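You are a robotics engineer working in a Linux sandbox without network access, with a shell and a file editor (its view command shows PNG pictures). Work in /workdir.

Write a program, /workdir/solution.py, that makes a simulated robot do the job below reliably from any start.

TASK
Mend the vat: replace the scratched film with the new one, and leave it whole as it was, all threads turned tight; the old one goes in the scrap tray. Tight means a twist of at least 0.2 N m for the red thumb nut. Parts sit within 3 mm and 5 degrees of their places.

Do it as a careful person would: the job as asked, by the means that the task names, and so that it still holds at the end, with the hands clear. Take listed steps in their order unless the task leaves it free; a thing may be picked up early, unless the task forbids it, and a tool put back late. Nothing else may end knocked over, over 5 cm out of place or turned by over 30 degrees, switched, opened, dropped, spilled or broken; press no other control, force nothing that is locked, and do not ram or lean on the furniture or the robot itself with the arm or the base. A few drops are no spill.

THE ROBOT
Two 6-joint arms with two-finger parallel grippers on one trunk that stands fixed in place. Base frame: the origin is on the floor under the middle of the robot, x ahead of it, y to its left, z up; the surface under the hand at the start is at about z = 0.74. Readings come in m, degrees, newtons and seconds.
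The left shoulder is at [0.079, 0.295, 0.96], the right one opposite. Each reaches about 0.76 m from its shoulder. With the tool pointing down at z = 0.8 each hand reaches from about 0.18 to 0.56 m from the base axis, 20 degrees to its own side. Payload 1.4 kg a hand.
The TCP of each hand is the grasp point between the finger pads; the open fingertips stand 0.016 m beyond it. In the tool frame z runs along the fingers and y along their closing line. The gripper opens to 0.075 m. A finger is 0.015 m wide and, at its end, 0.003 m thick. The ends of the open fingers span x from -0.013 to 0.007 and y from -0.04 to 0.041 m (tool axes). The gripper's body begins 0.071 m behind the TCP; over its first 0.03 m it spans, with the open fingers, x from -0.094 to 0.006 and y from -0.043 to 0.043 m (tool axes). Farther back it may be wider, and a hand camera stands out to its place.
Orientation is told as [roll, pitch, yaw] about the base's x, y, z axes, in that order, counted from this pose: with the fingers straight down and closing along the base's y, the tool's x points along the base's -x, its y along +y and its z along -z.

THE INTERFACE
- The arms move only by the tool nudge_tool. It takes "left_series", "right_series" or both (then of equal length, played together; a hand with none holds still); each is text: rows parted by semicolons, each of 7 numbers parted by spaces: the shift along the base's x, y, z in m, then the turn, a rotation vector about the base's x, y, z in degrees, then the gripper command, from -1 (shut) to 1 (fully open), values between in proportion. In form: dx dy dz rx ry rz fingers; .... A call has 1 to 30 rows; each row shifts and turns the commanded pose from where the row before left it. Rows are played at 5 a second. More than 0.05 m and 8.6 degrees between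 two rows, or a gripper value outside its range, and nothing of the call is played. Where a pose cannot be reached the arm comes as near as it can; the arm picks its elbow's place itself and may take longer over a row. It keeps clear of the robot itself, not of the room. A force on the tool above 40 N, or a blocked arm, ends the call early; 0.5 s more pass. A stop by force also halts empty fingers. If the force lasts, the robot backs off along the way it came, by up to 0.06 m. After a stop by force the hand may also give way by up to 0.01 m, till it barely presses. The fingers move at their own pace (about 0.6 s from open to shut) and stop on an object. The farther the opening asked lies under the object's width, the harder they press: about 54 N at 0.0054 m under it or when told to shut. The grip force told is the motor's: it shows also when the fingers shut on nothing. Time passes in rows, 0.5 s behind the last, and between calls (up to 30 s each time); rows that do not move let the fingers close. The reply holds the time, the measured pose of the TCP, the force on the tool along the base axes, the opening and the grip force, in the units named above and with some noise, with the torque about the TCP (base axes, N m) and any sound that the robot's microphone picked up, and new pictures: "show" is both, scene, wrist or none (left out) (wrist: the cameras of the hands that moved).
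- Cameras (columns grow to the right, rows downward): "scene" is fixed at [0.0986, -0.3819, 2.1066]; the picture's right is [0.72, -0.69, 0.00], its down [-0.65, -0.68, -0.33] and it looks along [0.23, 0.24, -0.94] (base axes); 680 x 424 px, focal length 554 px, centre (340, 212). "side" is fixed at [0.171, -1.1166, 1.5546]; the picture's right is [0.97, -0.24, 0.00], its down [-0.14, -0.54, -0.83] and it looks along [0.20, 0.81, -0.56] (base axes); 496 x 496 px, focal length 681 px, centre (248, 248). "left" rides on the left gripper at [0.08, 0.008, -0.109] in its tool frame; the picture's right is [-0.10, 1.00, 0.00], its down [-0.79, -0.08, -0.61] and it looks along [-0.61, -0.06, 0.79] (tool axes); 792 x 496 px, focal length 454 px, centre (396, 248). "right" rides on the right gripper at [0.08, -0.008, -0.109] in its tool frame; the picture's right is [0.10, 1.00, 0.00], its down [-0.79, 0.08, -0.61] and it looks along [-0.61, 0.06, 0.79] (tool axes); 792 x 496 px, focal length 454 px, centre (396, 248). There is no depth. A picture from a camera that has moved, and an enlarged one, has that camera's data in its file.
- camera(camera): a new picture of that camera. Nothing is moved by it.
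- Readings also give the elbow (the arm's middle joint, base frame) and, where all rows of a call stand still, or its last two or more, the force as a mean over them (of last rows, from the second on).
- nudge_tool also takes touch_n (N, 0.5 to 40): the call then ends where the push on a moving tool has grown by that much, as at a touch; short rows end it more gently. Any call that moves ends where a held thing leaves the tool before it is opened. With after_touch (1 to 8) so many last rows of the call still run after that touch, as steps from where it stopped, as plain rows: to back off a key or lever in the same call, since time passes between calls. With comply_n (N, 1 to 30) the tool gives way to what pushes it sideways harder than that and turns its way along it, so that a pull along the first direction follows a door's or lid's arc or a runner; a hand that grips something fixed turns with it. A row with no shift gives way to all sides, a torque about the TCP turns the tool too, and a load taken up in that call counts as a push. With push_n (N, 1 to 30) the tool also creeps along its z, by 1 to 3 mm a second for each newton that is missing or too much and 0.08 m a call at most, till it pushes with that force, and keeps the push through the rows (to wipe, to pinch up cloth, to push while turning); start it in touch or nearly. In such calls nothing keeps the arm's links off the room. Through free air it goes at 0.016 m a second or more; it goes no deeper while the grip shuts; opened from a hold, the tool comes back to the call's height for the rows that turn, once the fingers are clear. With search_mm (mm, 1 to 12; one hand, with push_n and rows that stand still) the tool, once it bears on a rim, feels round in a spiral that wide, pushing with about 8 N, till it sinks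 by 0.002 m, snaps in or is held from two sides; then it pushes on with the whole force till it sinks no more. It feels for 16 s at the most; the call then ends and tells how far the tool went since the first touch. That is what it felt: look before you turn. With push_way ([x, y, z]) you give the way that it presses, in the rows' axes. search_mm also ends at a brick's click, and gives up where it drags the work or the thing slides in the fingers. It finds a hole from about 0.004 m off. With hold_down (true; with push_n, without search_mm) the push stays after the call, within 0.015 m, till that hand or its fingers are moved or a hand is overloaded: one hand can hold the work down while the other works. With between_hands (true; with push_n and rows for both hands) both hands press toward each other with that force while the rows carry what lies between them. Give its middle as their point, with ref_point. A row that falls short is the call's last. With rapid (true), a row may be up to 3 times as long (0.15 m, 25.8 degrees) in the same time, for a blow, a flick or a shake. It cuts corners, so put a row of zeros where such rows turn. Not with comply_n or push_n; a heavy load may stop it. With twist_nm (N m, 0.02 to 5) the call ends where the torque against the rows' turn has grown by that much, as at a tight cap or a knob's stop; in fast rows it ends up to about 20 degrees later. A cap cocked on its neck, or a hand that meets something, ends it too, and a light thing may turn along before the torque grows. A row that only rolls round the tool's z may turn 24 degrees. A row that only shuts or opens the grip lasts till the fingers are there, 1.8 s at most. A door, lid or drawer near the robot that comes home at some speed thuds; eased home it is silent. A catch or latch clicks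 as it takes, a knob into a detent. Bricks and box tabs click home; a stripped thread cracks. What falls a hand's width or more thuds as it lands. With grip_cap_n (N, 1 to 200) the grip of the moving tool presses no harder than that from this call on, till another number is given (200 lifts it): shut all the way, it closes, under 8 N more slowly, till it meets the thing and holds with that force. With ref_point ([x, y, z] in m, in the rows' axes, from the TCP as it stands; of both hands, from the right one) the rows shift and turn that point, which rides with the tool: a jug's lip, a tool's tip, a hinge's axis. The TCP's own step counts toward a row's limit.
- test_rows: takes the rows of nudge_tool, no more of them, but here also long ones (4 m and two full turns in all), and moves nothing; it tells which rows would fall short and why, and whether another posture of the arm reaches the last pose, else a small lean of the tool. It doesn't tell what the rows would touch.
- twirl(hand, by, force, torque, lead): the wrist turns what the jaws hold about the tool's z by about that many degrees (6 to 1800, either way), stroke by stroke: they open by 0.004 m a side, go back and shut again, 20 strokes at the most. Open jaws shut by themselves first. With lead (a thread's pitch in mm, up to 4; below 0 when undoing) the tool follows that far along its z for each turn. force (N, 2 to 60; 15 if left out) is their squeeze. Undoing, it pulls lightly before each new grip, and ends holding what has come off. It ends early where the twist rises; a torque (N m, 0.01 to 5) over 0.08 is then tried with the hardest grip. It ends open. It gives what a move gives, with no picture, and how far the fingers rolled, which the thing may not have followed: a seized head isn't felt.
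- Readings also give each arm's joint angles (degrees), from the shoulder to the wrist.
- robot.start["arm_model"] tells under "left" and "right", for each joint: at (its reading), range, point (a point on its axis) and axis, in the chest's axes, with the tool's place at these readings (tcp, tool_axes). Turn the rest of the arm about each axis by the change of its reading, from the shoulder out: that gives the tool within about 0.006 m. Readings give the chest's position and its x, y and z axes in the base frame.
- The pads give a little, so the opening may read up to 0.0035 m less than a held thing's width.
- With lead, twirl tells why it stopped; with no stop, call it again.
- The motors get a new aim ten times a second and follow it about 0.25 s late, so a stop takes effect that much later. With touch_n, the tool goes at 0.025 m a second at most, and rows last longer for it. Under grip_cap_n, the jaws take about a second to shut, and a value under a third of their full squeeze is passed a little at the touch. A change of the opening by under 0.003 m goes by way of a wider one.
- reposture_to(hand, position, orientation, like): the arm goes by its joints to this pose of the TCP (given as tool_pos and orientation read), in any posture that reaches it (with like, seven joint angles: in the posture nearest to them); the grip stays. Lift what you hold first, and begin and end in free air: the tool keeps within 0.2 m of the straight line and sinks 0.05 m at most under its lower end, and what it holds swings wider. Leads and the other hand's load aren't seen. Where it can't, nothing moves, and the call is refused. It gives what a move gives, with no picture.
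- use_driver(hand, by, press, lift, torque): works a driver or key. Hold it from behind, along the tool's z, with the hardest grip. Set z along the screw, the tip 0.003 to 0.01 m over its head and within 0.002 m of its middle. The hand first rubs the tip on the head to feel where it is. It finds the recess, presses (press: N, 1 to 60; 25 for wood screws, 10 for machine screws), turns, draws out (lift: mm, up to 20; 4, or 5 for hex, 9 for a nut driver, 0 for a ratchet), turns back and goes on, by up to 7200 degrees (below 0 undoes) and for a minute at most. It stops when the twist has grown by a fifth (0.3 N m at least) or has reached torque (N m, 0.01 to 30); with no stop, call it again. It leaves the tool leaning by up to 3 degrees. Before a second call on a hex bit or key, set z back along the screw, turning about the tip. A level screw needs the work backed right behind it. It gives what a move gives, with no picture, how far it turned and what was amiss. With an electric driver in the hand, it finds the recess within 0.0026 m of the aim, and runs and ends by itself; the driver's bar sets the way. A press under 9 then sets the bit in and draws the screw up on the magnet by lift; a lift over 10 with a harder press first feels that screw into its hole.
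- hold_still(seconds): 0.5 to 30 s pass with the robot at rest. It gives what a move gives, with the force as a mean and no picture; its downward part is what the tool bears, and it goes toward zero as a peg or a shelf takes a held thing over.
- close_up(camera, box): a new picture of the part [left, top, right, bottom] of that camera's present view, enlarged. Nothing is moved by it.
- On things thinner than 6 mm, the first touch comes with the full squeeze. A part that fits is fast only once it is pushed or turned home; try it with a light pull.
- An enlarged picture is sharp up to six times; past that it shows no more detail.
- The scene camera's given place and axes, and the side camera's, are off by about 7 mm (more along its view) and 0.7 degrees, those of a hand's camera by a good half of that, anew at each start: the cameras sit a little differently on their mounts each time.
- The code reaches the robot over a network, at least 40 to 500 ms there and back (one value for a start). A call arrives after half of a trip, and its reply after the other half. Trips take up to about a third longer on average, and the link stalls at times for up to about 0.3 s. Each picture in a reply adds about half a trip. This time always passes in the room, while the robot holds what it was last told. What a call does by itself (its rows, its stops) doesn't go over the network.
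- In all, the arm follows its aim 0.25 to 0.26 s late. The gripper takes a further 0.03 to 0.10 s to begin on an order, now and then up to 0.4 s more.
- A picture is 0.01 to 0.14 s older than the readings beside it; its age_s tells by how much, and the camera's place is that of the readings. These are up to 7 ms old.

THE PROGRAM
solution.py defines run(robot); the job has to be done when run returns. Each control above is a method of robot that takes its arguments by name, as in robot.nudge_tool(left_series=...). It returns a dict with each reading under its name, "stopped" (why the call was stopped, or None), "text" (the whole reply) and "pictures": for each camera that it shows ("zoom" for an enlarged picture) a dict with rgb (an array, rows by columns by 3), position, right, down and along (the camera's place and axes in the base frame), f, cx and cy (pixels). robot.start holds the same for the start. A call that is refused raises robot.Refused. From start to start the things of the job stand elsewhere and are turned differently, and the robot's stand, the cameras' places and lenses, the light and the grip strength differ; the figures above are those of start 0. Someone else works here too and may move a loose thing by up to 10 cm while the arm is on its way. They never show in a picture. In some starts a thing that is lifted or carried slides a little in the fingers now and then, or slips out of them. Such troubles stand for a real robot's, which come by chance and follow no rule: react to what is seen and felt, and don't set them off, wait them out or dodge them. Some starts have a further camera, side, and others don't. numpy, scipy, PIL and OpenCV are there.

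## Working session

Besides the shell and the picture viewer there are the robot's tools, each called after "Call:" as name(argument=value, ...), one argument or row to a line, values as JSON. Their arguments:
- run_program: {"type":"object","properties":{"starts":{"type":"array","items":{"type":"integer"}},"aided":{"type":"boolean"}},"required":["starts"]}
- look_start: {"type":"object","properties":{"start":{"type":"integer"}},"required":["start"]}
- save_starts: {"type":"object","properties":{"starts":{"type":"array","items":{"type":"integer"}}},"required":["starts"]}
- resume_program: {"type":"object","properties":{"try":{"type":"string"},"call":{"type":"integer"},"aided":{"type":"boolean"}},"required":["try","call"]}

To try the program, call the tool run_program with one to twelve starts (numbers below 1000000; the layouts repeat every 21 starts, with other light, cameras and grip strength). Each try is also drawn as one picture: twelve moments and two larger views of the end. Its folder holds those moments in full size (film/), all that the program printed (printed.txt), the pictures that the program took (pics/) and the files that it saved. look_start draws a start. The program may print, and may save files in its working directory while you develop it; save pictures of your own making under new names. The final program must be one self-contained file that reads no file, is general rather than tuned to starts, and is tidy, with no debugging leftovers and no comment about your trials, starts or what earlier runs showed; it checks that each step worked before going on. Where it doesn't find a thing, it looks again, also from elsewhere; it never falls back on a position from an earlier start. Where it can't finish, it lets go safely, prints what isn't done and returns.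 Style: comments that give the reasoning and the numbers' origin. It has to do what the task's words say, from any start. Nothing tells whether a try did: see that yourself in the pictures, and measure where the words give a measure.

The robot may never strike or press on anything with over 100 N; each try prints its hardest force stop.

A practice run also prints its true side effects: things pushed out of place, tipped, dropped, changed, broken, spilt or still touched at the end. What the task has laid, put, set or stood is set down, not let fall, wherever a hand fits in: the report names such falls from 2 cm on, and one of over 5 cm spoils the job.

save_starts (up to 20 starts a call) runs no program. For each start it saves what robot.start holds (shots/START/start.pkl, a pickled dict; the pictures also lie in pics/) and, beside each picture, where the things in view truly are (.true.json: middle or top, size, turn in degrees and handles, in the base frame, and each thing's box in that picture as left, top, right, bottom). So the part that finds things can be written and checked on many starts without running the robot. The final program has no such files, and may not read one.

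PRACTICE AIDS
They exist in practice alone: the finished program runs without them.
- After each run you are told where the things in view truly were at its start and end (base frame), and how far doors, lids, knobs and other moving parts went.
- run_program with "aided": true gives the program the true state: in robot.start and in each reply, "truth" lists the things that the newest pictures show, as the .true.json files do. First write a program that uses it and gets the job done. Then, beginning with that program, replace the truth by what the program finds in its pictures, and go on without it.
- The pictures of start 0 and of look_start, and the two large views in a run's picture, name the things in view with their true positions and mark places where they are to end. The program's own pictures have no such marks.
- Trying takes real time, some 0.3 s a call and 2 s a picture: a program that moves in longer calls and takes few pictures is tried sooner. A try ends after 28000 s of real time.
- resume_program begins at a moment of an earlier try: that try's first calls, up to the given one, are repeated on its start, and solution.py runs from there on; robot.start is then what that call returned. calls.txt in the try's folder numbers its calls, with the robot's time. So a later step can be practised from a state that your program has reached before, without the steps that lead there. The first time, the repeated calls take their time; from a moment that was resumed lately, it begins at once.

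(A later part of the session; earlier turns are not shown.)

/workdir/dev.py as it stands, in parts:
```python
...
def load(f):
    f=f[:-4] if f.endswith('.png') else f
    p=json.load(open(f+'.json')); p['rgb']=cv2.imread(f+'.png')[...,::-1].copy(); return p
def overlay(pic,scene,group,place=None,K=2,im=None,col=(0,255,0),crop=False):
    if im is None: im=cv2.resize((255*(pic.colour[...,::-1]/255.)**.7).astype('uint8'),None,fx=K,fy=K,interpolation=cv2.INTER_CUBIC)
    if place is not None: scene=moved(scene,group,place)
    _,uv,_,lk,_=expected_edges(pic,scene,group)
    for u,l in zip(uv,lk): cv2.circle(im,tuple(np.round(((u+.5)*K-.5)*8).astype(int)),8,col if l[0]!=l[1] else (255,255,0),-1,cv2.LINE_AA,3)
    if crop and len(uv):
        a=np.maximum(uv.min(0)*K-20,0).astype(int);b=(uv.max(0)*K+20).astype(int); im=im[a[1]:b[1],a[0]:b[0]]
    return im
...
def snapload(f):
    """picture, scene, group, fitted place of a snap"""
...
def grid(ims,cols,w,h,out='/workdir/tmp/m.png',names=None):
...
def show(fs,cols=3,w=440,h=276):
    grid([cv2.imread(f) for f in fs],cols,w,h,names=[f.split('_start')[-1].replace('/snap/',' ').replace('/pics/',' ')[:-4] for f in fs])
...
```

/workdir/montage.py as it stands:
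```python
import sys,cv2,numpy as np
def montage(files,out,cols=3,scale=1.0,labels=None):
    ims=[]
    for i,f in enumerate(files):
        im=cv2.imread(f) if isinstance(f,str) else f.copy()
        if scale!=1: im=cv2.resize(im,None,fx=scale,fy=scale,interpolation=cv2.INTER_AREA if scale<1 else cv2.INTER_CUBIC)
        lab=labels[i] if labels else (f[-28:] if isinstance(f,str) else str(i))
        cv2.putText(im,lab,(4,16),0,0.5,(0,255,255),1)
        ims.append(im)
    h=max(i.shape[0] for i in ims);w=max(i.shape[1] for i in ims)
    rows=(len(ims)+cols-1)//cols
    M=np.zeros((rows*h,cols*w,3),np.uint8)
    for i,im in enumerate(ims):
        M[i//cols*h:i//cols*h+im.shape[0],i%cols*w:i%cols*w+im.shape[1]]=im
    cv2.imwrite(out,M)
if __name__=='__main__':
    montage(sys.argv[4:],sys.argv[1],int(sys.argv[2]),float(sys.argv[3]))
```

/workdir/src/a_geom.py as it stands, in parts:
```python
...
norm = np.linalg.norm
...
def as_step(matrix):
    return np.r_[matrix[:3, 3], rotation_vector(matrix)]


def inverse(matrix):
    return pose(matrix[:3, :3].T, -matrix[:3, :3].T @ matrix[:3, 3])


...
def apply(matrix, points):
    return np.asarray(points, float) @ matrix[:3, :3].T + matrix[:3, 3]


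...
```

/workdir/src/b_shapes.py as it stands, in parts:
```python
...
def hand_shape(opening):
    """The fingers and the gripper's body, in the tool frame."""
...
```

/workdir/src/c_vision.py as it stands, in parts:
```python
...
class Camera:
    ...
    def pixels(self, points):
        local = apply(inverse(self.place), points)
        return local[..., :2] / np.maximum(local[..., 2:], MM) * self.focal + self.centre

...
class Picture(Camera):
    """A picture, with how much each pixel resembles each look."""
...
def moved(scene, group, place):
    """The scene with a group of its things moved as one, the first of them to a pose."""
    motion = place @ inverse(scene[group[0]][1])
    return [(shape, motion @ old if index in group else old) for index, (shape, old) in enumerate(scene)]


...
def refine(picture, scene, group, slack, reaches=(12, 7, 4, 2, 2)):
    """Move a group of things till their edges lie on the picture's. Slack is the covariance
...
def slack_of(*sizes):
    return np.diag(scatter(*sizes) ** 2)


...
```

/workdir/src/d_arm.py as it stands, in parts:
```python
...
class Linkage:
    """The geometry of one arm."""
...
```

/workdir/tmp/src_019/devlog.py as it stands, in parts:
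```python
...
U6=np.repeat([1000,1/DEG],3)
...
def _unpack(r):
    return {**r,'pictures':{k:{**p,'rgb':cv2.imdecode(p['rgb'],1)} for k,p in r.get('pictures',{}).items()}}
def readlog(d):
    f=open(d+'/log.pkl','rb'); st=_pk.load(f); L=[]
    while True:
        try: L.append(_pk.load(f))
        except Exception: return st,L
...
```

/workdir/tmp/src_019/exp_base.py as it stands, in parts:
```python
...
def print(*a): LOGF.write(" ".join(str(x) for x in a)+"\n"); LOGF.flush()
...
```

```bash
cd /workdir && sed -n '1,/STEP 3/p' runs/020_start36/out.txt | cut -c1-150 | grep -v "^view" | head -30; cat > tmp/mnt2.py <<'E'
exec(open('/workdir/dev.py').read())
for s in (29,26):
    d=f'runs/020_start{s}';side='left'
    st,L=readlog(d); st=_unpack(st); L={x[0]:x for x in L}
    a=Linkage(st,side); p0=Picture(st['pictures'][side])
    ns=[n for n in L if side in L[n][3]['pictures']]
    for n in ns[2:8]+ns[9:20:2]:
        p=Picture(_unpack(L[n][3])['pictures'][side]); o=L[n-1][3][side+'_opening']; sc=[(hand_shape(o), a.tool)]
        p.place=p0.place; fit=refine(p,sc,[0], slack_of(6, 6, 0.4, 0.4), (40, 25, 15, 8, 4, 2, 2)); print(s,n,o,round(fit.merit,2),as_step(inverse(fit.place)@a.tool)*U6)
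E
python3 tmp/mnt2.py | head -30
```

```text
mount left 0.86 [-5.83 0.87 0.49 0.02 -0.12 0.19]
mount right 0.93 [-0.07 0.92 0.32 -0.19 -0.28 -0. ]
== STEP 0 find the things call 0 t 0 real 0
confirm 6 base 0.44 1275 [401.55 115.01 740.23] -102.3 2.3
confirm 7 base 0.16 1362 [421.14 105.72 740.05] -114.1 1.1
confirm 8 base 0.11 978 [ 420.32 -145. 739.97] -9.2 1.4
rough 13 base [(np.float64(0.84), np.int64(1072), array([399., 104., 737.]), 3)]
inspect 21 base 0.79 741.0 [400.64 100.12 737.74] -99 2
confirm 23 tray 0.77 250 [ 394.77 -220.33 740. ] -99.2 0.2
confirm 25 new film 0.49 508 [255.86 333.2 740.01] -99.0 1.4
confirm 29 base 0.38 1342 [400.66 115.92 737.83] -102.6 3.0
confirm 31 base 0.43 1271 [401.54 115.01 740.23] -102.3 2.3
confirm 32 base 0.04 829 [ 417.49 -144.93 740.03] 170.9 0.8
rough 37 base [(np.float64(0.83), np.int64(1059), array([399., 104., 737.]), 3)]
inspect 45 base 0.8 748.5 [399.49 101.4 736.71] -99 2
calib left 0.8 tilt 0.6 [-0. -0.6 0.59 -2.13 -2.48 -2.54 -0. -1.22 1.43 -7. -4.4 0. ] [-0.28 0.77 0.12 0.02 -0.02 2.53] [-0.65 0.18 0.07]
confirm 64 base 0.41 1194 [401.62 115.4 736.76] -101.8 1.2
confirm 66 base 0.43 1275 [401.56 115.02 740.23] -102.3 2.3
confirm 67 base 0.05 833 [ 419.68 -144.87 739.98] -9.1 1.0
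rough 72 base [(np.float64(0.8), np.int64(1035), array([400., 102., 740.]), 1)]
inspect 80 base 0.83 738.5 [399.96 101.75 740. ] -99 1
== STEP 1 bring the vat in reach of both hands call 80 t 157.0 real 252
!! 81 test_rows ['right hand would fall short:row 4, 5, 6, 7, 8, 9 (row 4: the arm would meet the other arm; short by 0.159 m and 25.0 degrees; anothe
!! 82 test_rows ['right hand would fall short:row 4, 5, 6, 7, 8 (row 4: the arm would meet the other arm; short by 0.094 m and 15.0 degrees; another p
!! 83 test_rows ['right hand would fall short:row 4, 5, 6, 7, 8 (row 4: the arm would meet the other arm; short by 0.055 m and 9.0 degrees; another po
!! 84 test_rows ['right hand would fall short:row 4, 5, 6, 7, 8 (row 4: the arm would meet the other arm; short by 0.047 m and 3.0 degrees; another po
!! 86 test_rows ["left hand would fall short:row 4, 5, 6 (row 4: the arm would meet the robot's body; short by 0.005 m and 3.0 degrees; another postur
== STEP 2 measure the left arm call 87 t 157.0 real 264
confirm 90 base 0.46 1232 [401.61 114.79 740.19] -102.3 2.2
calib left 0.8 tilt 0.1 [ 0. -0.42 0.62 -2.03 -2.26 -2.6 -0. -1.34 1.72 -7.01 -4.3 0. ] [ 1.18 37.2 -0.94 0.16 -0.34 -0.69] [-0.9 -0.03 -0.04]
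29 21 0.075 0.7 [ 3.99 -2.78 -1.95  0.49  0.1   0.29]
29 35 0.075 0.8 [ 3.97 -2.77 -1.88  0.5   0.13  0.28]
29 39 0.075 0.57 [ 3.94 -2.77 -2.01  0.42  0.04  0.23]
29 43 0.075 0.62 [ 4.01 -2.87 -1.87  0.45  0.2   0.13]
29 47 0.075 0.58 [ 4.07 -2.76 -2.1   0.39  0.21  0.21]
29 56 0.0232 0.68 [ 3.29 -2.77 -0.89  0.5   0.06  0.29]
29 76 0.0743 0.59 [ 4.03 -2.92 -1.92  0.4   0.2   0.04]
29 84 0.0743 0.56 [ 4.04 -2.91 -1.87  0.44  0.24  0.09]
29 123 0.0363 0.71 [ 3.8  -2.77 -1.61  0.52  0.08  0.25]
29 186 0.0405 0.62 [ 4.02 -2.75 -2.07  0.46 -0.04  0.23]
29 266 0.0097 0.53 [ 2.76 -2.82  0.13  0.56  0.01  0.34]
29 279 0.0253 0.83 [ 4.05 -2.72 -2.04  0.55  0.02  0.32]
26 24 0.075 0.5 [-2.77  0.2  -1.87  0.08 -0.23  0.05]
26 28 0.075 0.64 [-2.78  0.25 -1.92  0.08 -0.27  0.09]
26 37 0.0232 0.6 [-3.33  0.18 -0.9   0.08 -0.35  0.09]
26 49 0.0237 0.48 [-2.55  0.29 -2.29  0.02 -0.33  0.17]
26 57 0.0745 0.62 [-2.85  0.23 -1.78  0.1  -0.28  0.08]
26 61 0.0745 0.67 [-2.87  0.23 -1.83  0.07 -0.33  0.08]
26 69 0.0745 0.59 [-2.85  0.24 -1.78  0.08 -0.37  0.09]
26 157 0.0398 0.88 [-2.97  0.23 -1.58  0.11 -0.36  0.15]
26 244 0.0239 0.48 [-3.15  0.17 -0.89  0.06 -0.19  0.03]
26 258 0.0237 0.56 [-2.65  0.25 -1.95  0.09 -0.28  0.09]
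26 275 0.0113 0.63 [-3.29  0.19 -0.95  0.07 -0.41  0.01]
26 335 0.0253 0.86 [-3.09  0.18 -1.28  0.13 -0.38  0.05]
```

```bash
cd /workdir && grep -E "^see [0-9]+ tray" runs/020_start*/out.txt | cut -c15-100; sed -n '/STEP 1 /,/STEP 2/p' runs/020_start27/out.txt | cut -c1-130 | head -20;  python3 -c "
exec(open('/workdir/dev.py').read())
g=lambda s,n:glob.glob(f'runs/020_start{s}/snap/{n}.jpg')[0]
show([g(26,'*_tray'),g(29,'*_tray'),g(35,'*_tray'),g(29,'0466*load'),g(28,'0468*load'),g(29,'0466_base'),g(26,'0289*'),g(35,'0351_base'),g(27,'0298*'),g(35,'0397*'),g(27,'0050*'),g(26,'0399*load')],3,520,326)"
```

```text
26/out.txt:see 303 tray 0.52 51 [ 0.51 -10.69 -0.02 -0. 0. -0.51]
27/out.txt:see 317 tray 0.37 111 [ 0.61 -10.1 -0. -0. 0. 0.2 ]
28/out.txt:see 297 tray 0.61 115 [ 1.25 -7.51 -0.05 0. 0. -0.17]
29/out.txt:see 310 tray 0.21 95 [-0.74 -6.71 -0. -0. -0. -0.84]
32/out.txt:see 295 tray 0.35 107 [-1.14 -8.29 -0.01 -0. -0. -0.07]
33/out.txt:see 290 tray 0.5 48 [ 1.18 -5.82 0. 0. 0. -0.57]
35/out.txt:see 275 tray 0.67 63 [ 2.16 -10.18 -0.01 0. -0. -0.08]
36/out.txt:see 488 tray 0.53 108 [ 0.33 -7. -0.12 -0. 0.01 1.11]
39/out.txt:see 296 tray 0.59 101 [-3.89 -3.2 -0.16 -0.01 0.01 0.55]
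== STEP 1 bring the vat in reach of both hands call 31 t 44.2 real 56
move vat left [450. 75.] -110.0
see 38 base 0.56 437 [-1.48 0.4 -0.58 0.34 0.64 -0.2 ]
settle 1 [-0.27 0.24 -0.98 -0.02 0.17 0.12] trim [0. 0. 0. 0. 0. 0.]
42 59.8 l took wall miss [-0.4 0.6 -1.1 0.2 0.1 0.1] F [-0.7, 1.6, 1.2] tz -0.06 o 0.0096
43 62.0 l moved wall miss [-0.9 0.9 -1. 0.3 0.2 0. ] F [-1.1, 0.2, -7.0] tz 0.01 o 0.0096
44 64.8 l moved wall miss [-2.3 -0.9 0.2 0. 0.4 -0.2] F [2.7, -2.1, -6.8] tz 0.02 o 0.0096
45 66.7 l moved wall miss [-1.9 0.6 0. 0.1 0.5 -0.2] F [-0.4, -0.7, -7.3] tz 0.01 o 0.0096
see 50 base 0.3 385 [-7.07 3.63 -0.03 0. 0.01 0.68]
TROUBLE bring the vat in reach of both hands the base is not where it should be
rough 58 base [(np.float64(0.77), np.int64(1061), array([446., 73., 734.]), 1)]
inspect 66 base 0.77 751.0 [445.81 72.95 734.1 ] -110 1
confirm 69 base 0.6 1200 [442.4 74.43 740.09] -109.8 0.8
confirm 70 tray 0.8 360 [ 417.88 -226.9 740.02] -91.5 1.3
confirm 71 new film 0.81 665 [335.36 258.13 740.04] -103.7 0.6
== STEP 2 measure the left arm call 73 t 124.2 real 196
```

View /workdir/tmp/m.png

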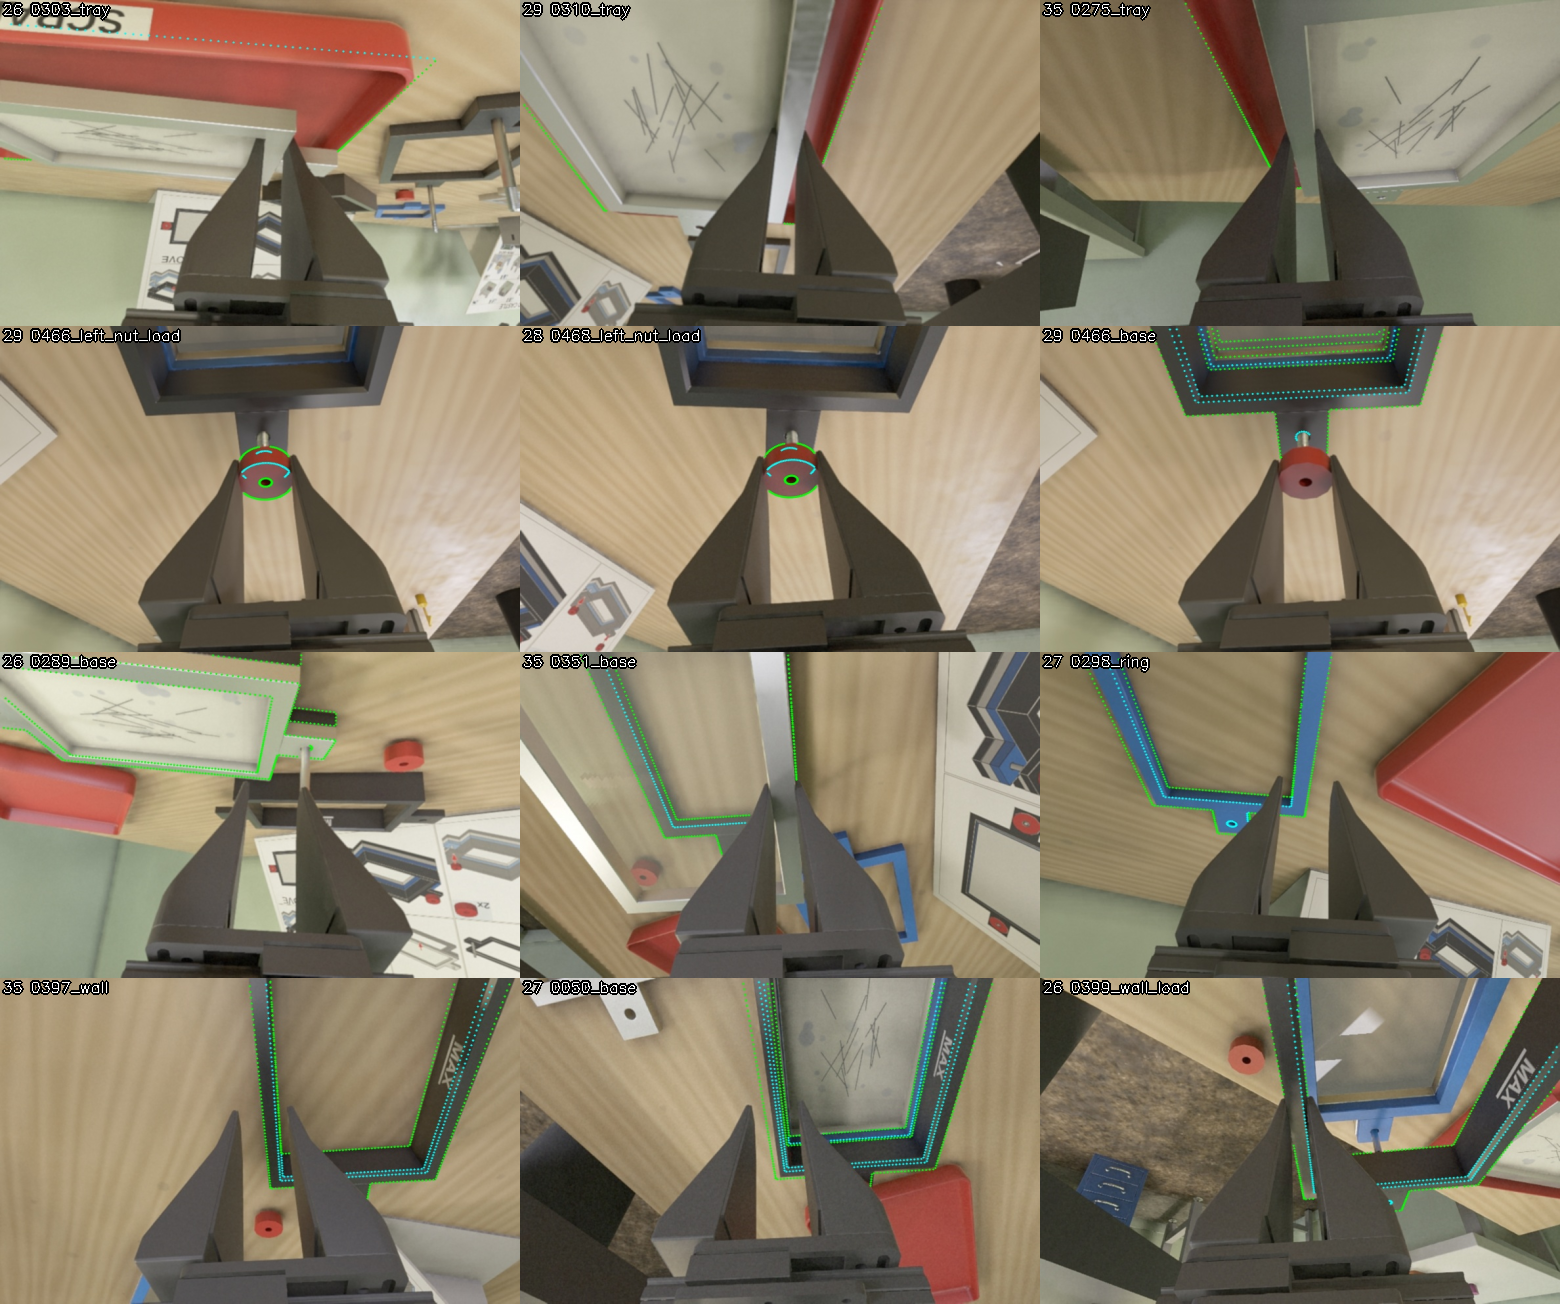

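```bash
cd /workdir && grep -hE "^load [0-9]+ left nut" runs/020_start*/out.txt | head -12; cat > tmp/nl.py <<'E'
exec(open('/workdir/dev.py').read())
ims=[]
for s,n in ((29,466),(28,468),(27,458),(35,446)):
    f=glob.glob(f'runs/020_start{s}/snap/{n:04d}*load.jpg')[0]; pic,sc,g,fit=snapload(f)
    ims.append(overlay(pic,sc,g,fit,K=4,crop=True))
    F=refine(pic,moved(sc,g,fit),g,slack_of(3,3,5,.1),(5,3,2,2,2,2)); print(s,round(F.merit,2),as_step(inverse(fit)@F.place)*U6)
    ims.append(overlay(pic,sc,g,F.place,K=4,crop=True))
    u=pic.pixels(apply(fit,[(0.008,0,.015)]))[0].astype(int); print(pic.colour[u[1],u[0]],pic.looks[u[1],u[0]])
grid(ims,4,360,360)
print([ {k:v for k,v in t.items() if k in('size','top','centre')} for t in json.load(open('shots/0/pics/000_scene.true.json'))['things'] if 'tray' in t['name']])
E
python3 tmp/nl.py | head -20
```

```text
load 437 left nut 0.65 0.65 118 [-0.87 0.04 -0.05 0.02 0. 0. ]
load 458 left nut 0.35 0.4 114 [-0.33 -0.27 0.57 -0.01 -0.04 -0. ]
load 468 left nut 0.3 0.32 115 [-1.13 -0.08 -0.35 0. 0.01 0. ]
load 466 left nut 0.24 0.27 116 [-0.76 -0.02 -0.37 0.01 -0. 0. ]
load 422 left nut 0.6 0.6 114 [-0.46 -0.1 0.1 0.01 0. -0. ]
load 427 left nut 0.48 0.49 117 [-0.66 -0.03 -0.09 0.02 0.01 0. ]
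load 446 left nut 0.65 0.67 119 [ 0.15 -0.01 0.42 0.02 -0.01 -0. ]
load 611 left nut 0.52 0.55 118 [-0.33 0.03 -0.66 0.01 0.05 0. ]
load 629 left nut 0.55 0.57 118 [ 0.25 -0.03 -0.34 0.01 0.03 0. ]
load 438 left nut 0.65 0.66 117 [-0.78 0.02 0.05 -0.02 0.03 0. ]
29 0.26 [ 0.99  0.02 -1.03  0.39 -0.16 -0.  ]
[101.47  64.27  64.56] [0.43 0.   0.16 0.  ]
28 0.32 [ 0.49 -0.01 -0.48  0.04 -0.08 -0.  ]
[101.64  61.28  58.79] [0.49 0.   0.27 0.  ]
27 0.4 [-1.01  0.17  0.99  0.21  0.18  0.  ]
[75.96 45.51 45.98] [0.71 0.   0.34 0.  ]
35 0.67 [-0.53  0.09  0.45  0.34  0.23 -0.  ]
[61.55 25.49 22.6 ] [0.73 0.   1.   0.  ]
[{'top': [0.365, -0.321, 0.744], 'size': [0.268, 0.158]}, {'centre': [0.365, -0.321, 0.752], 'size': [0.28, 0.17, 0.025]}]
```

View /workdir/tmp/m.png

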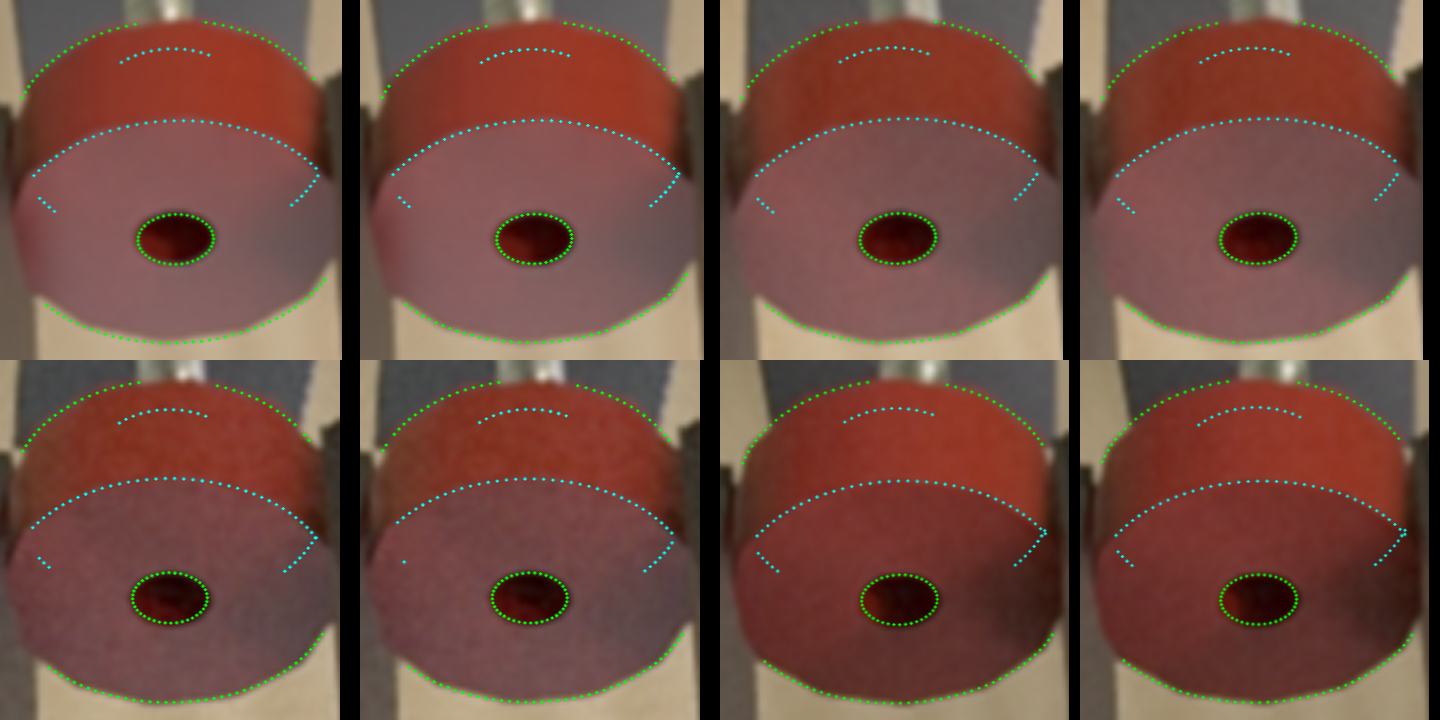

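```bash
cd /workdir && sed -n '/STEP 6/,/STEP 7/p' runs/020_start36/out.txt | grep -vE "^confirm|^settle" | cut -c1-135 | head -40;  sed -n '/STEP 9/,/STEP 10/p' runs/020_start28/out.txt | grep -vE "^confirm|^settle" | cut -c1-135 | head -10; cat > tmp/settles.py <<'E'
import glob,re,sys,numpy as np
for d in sorted(glob.glob(f'runs/{sys.argv[1]}_start*')):
    R=[(int(a),np.linalg.norm(np.array(b.split(),float)[:3]*(1,1,.6))) for a,b in re.findall(r'settle (\d+) \[(.*?)\]',open(d+'/out.txt').read())]
    R=np.array(R); print(d.split('start')[1],len(R),'att %.1f'%R[:,0].mean(),'9s',(R[:,0]==9).sum(),np.sort(R[:,1])[-3:].round(1),end=' | ')
E
python3 tmp/settles.py 020
```

```text
== STEP 6 take off the wall call 340 t 678.6 real 1325
see 349 base 0.57 318 [-0.94 3.06 -0.3 0. 0.01 -0.39]
353 707.0 l took wall miss [-0.3 -0.5 0.5 -0. -0. 0. ] F [-1.2, 0.7, 0.1] tz 0.03 o 0.0095
354 709.9 l moved wall miss [ 5.5 -4.7 6.4 -0.9 -1.4 -0.1] F [1.2, -1.3, -0.4] tz -0.04 o 0.0
TROUBLE take off the wall the wall slipped from the fingers
!! 355 nudge_tool ['stopped:stopped in row 1 (left hand): the held thing left the tool; the commanded pose is now the measured one', 's
TROUBLE take off the wall stopped in row 1 (left hand): the held thing left the tool; the commanded pose is now the measured one
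rough 364 wall [(np.float64(0.83), np.int64(422), array([403., 114., 770.]), 0)]
inspect 372 wall 0.79 368.5 [402.36 113.83 770.09] -102 0
rough 383 base [(np.float64(0.78), np.int64(625), array([402., 114., 741.]), 0)]
inspect 391 base 0.77 494.5 [401.64 113.37 740.12] -102 0
see 401 base 0.59 412 [-0.6 -1.66 0.06 0. 0.01 -0.02]
405 815.1 l took wall miss [ 0.3 -0.3 0.7 -0. -0.1 -0.1] F [0.1, -0.6, -0.1] tz -0.04 o 0.0095
406 818.0 l moved wall miss [ 0.6 -0.4 -0.4 0.2 0.1 0.1] F [0.7, -0.2, -2.3] tz 0.0 o 0.0095
!! 407 nudge_tool ['stopped:stopped in row 13 (left hand): the held thing left the tool; the commanded pose is now the measured one', '
TROUBLE take off the wall stopped in row 13 (left hand): the held thing left the tool; the commanded pose is now the measured one
rough 417 wall [(np.float64(0.77), np.int64(321), array([432., 220., 761.]), 12)]
inspect 425 wall 0.75 364.0 [432.11 218.8 761.5 ] -88 12
see 433 wall 0.72 237 [-1.17 -1.44 -0.45 -0.06 0.13 -0.06]
442 884.1 l took wall miss [ 1.2 -0.1 -0.5 0.1 -0.1 0.1] F [1.8, 0.3, 0.4] tz 0.02 o 0.0097
443 887.7 l moved wall miss [-0.3 1.1 -1.1 0.3 0.3 0.4] F [2.4, -0.4, -2.6] tz 0.03 o 0.0097
444 892.2 l moved wall miss [-1.3 -0.5 -1.8 -0.2 0.4 0.2] F [0.3, -0.6, -1.8] tz 0.04 o 0.0095
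load 446 wall 0.69 0.69 178 [ 0.48 0.04 -0.63 -0.1 0.32 0.14]
447 897.6 l moved wall miss [ 0.3 1.2 1.4 0.4 -0.1 0.2] F [2.9, 1.1, -1.0] tz -0.01 o 0.0095
see 452 wall 0.63 247 [-0.27 2.16 -0.36 0.01 0.02 0.04]
== STEP 7 take off the sealing ring call 452 t 903.0 real 1536
== STEP 9 put on the new film call 303 t 559.0 real 1125
see 311 new film 0.59 304 [-1.58 2.23 0.03 -0. -0. -0.23]
318 584.5 l took new film miss [-0.4 -0. 0.1 -0.1 0.1 -0.1] F [-1.4, -0.5, 0.5] tz 0.02 o 0.0114
319 586.7 l moved new film miss [ 1.3 -0.2 -0.7 -0. 0.2 -0. ] F [-0.4, -0.2, -2.6] tz 0.0 o 0.0114
!! 320 nudge_tool ['stopped:stopped in row 10 (left hand): the held thing left the tool; the commanded pose is now the measured one', '
TROUBLE put on the new film stopped in row 10 (left hand): the held thing left the tool; the commanded pose is now the measured one
rough 331 new film [(np.float64(0.79), np.int64(441), array([448., 338., 740.]), 0)]
inspect 339 new film 0.78 400.5 [447.64 338.53 740.37] -84 0
see 352 new film 0.6 303 [-1.72 1.81 -0.07 0. 0. -0.32]
360 646.2 l took new film miss [ 0.3 0.1 -0.3 -0.1 -0.1 0.1] F [-0.1, 0.4, 0.4] tz 0.02 o 0.0114
22 5 att 0.6 9s 0 [0.7 0.7 0.9] | 26 17 att 1.9 9s 0 [0.8 1.3 1.6] | 27 31 att 1.8 9s 0 [0.9 0.9 1. ] | 28 26 att 2.3 9s 0 [1.  1.1 1.3] | 29 60 att 3.0 9s 3 [1.9 2.1 5.8] | 31 15 att 4.0 9s 4 [ 6.4  6.5 11.5] | 32 58 att 3.2 9s 0 [1.2 1.3 1.4] | 33 50 att 2.9 9s 3 [1.3 1.3 1.8] | 34 5 att 0.8 9s 0 [0.7 1.2 1.3] | 35 25 att 2.7 9s 3 [1.1 1.4 2.1] | 36 27 att 2.1 9s 0 [0.9 0.9 1.3] | 39 66 att 2.5 9s 1 [1.  1.  1.4] | 
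```

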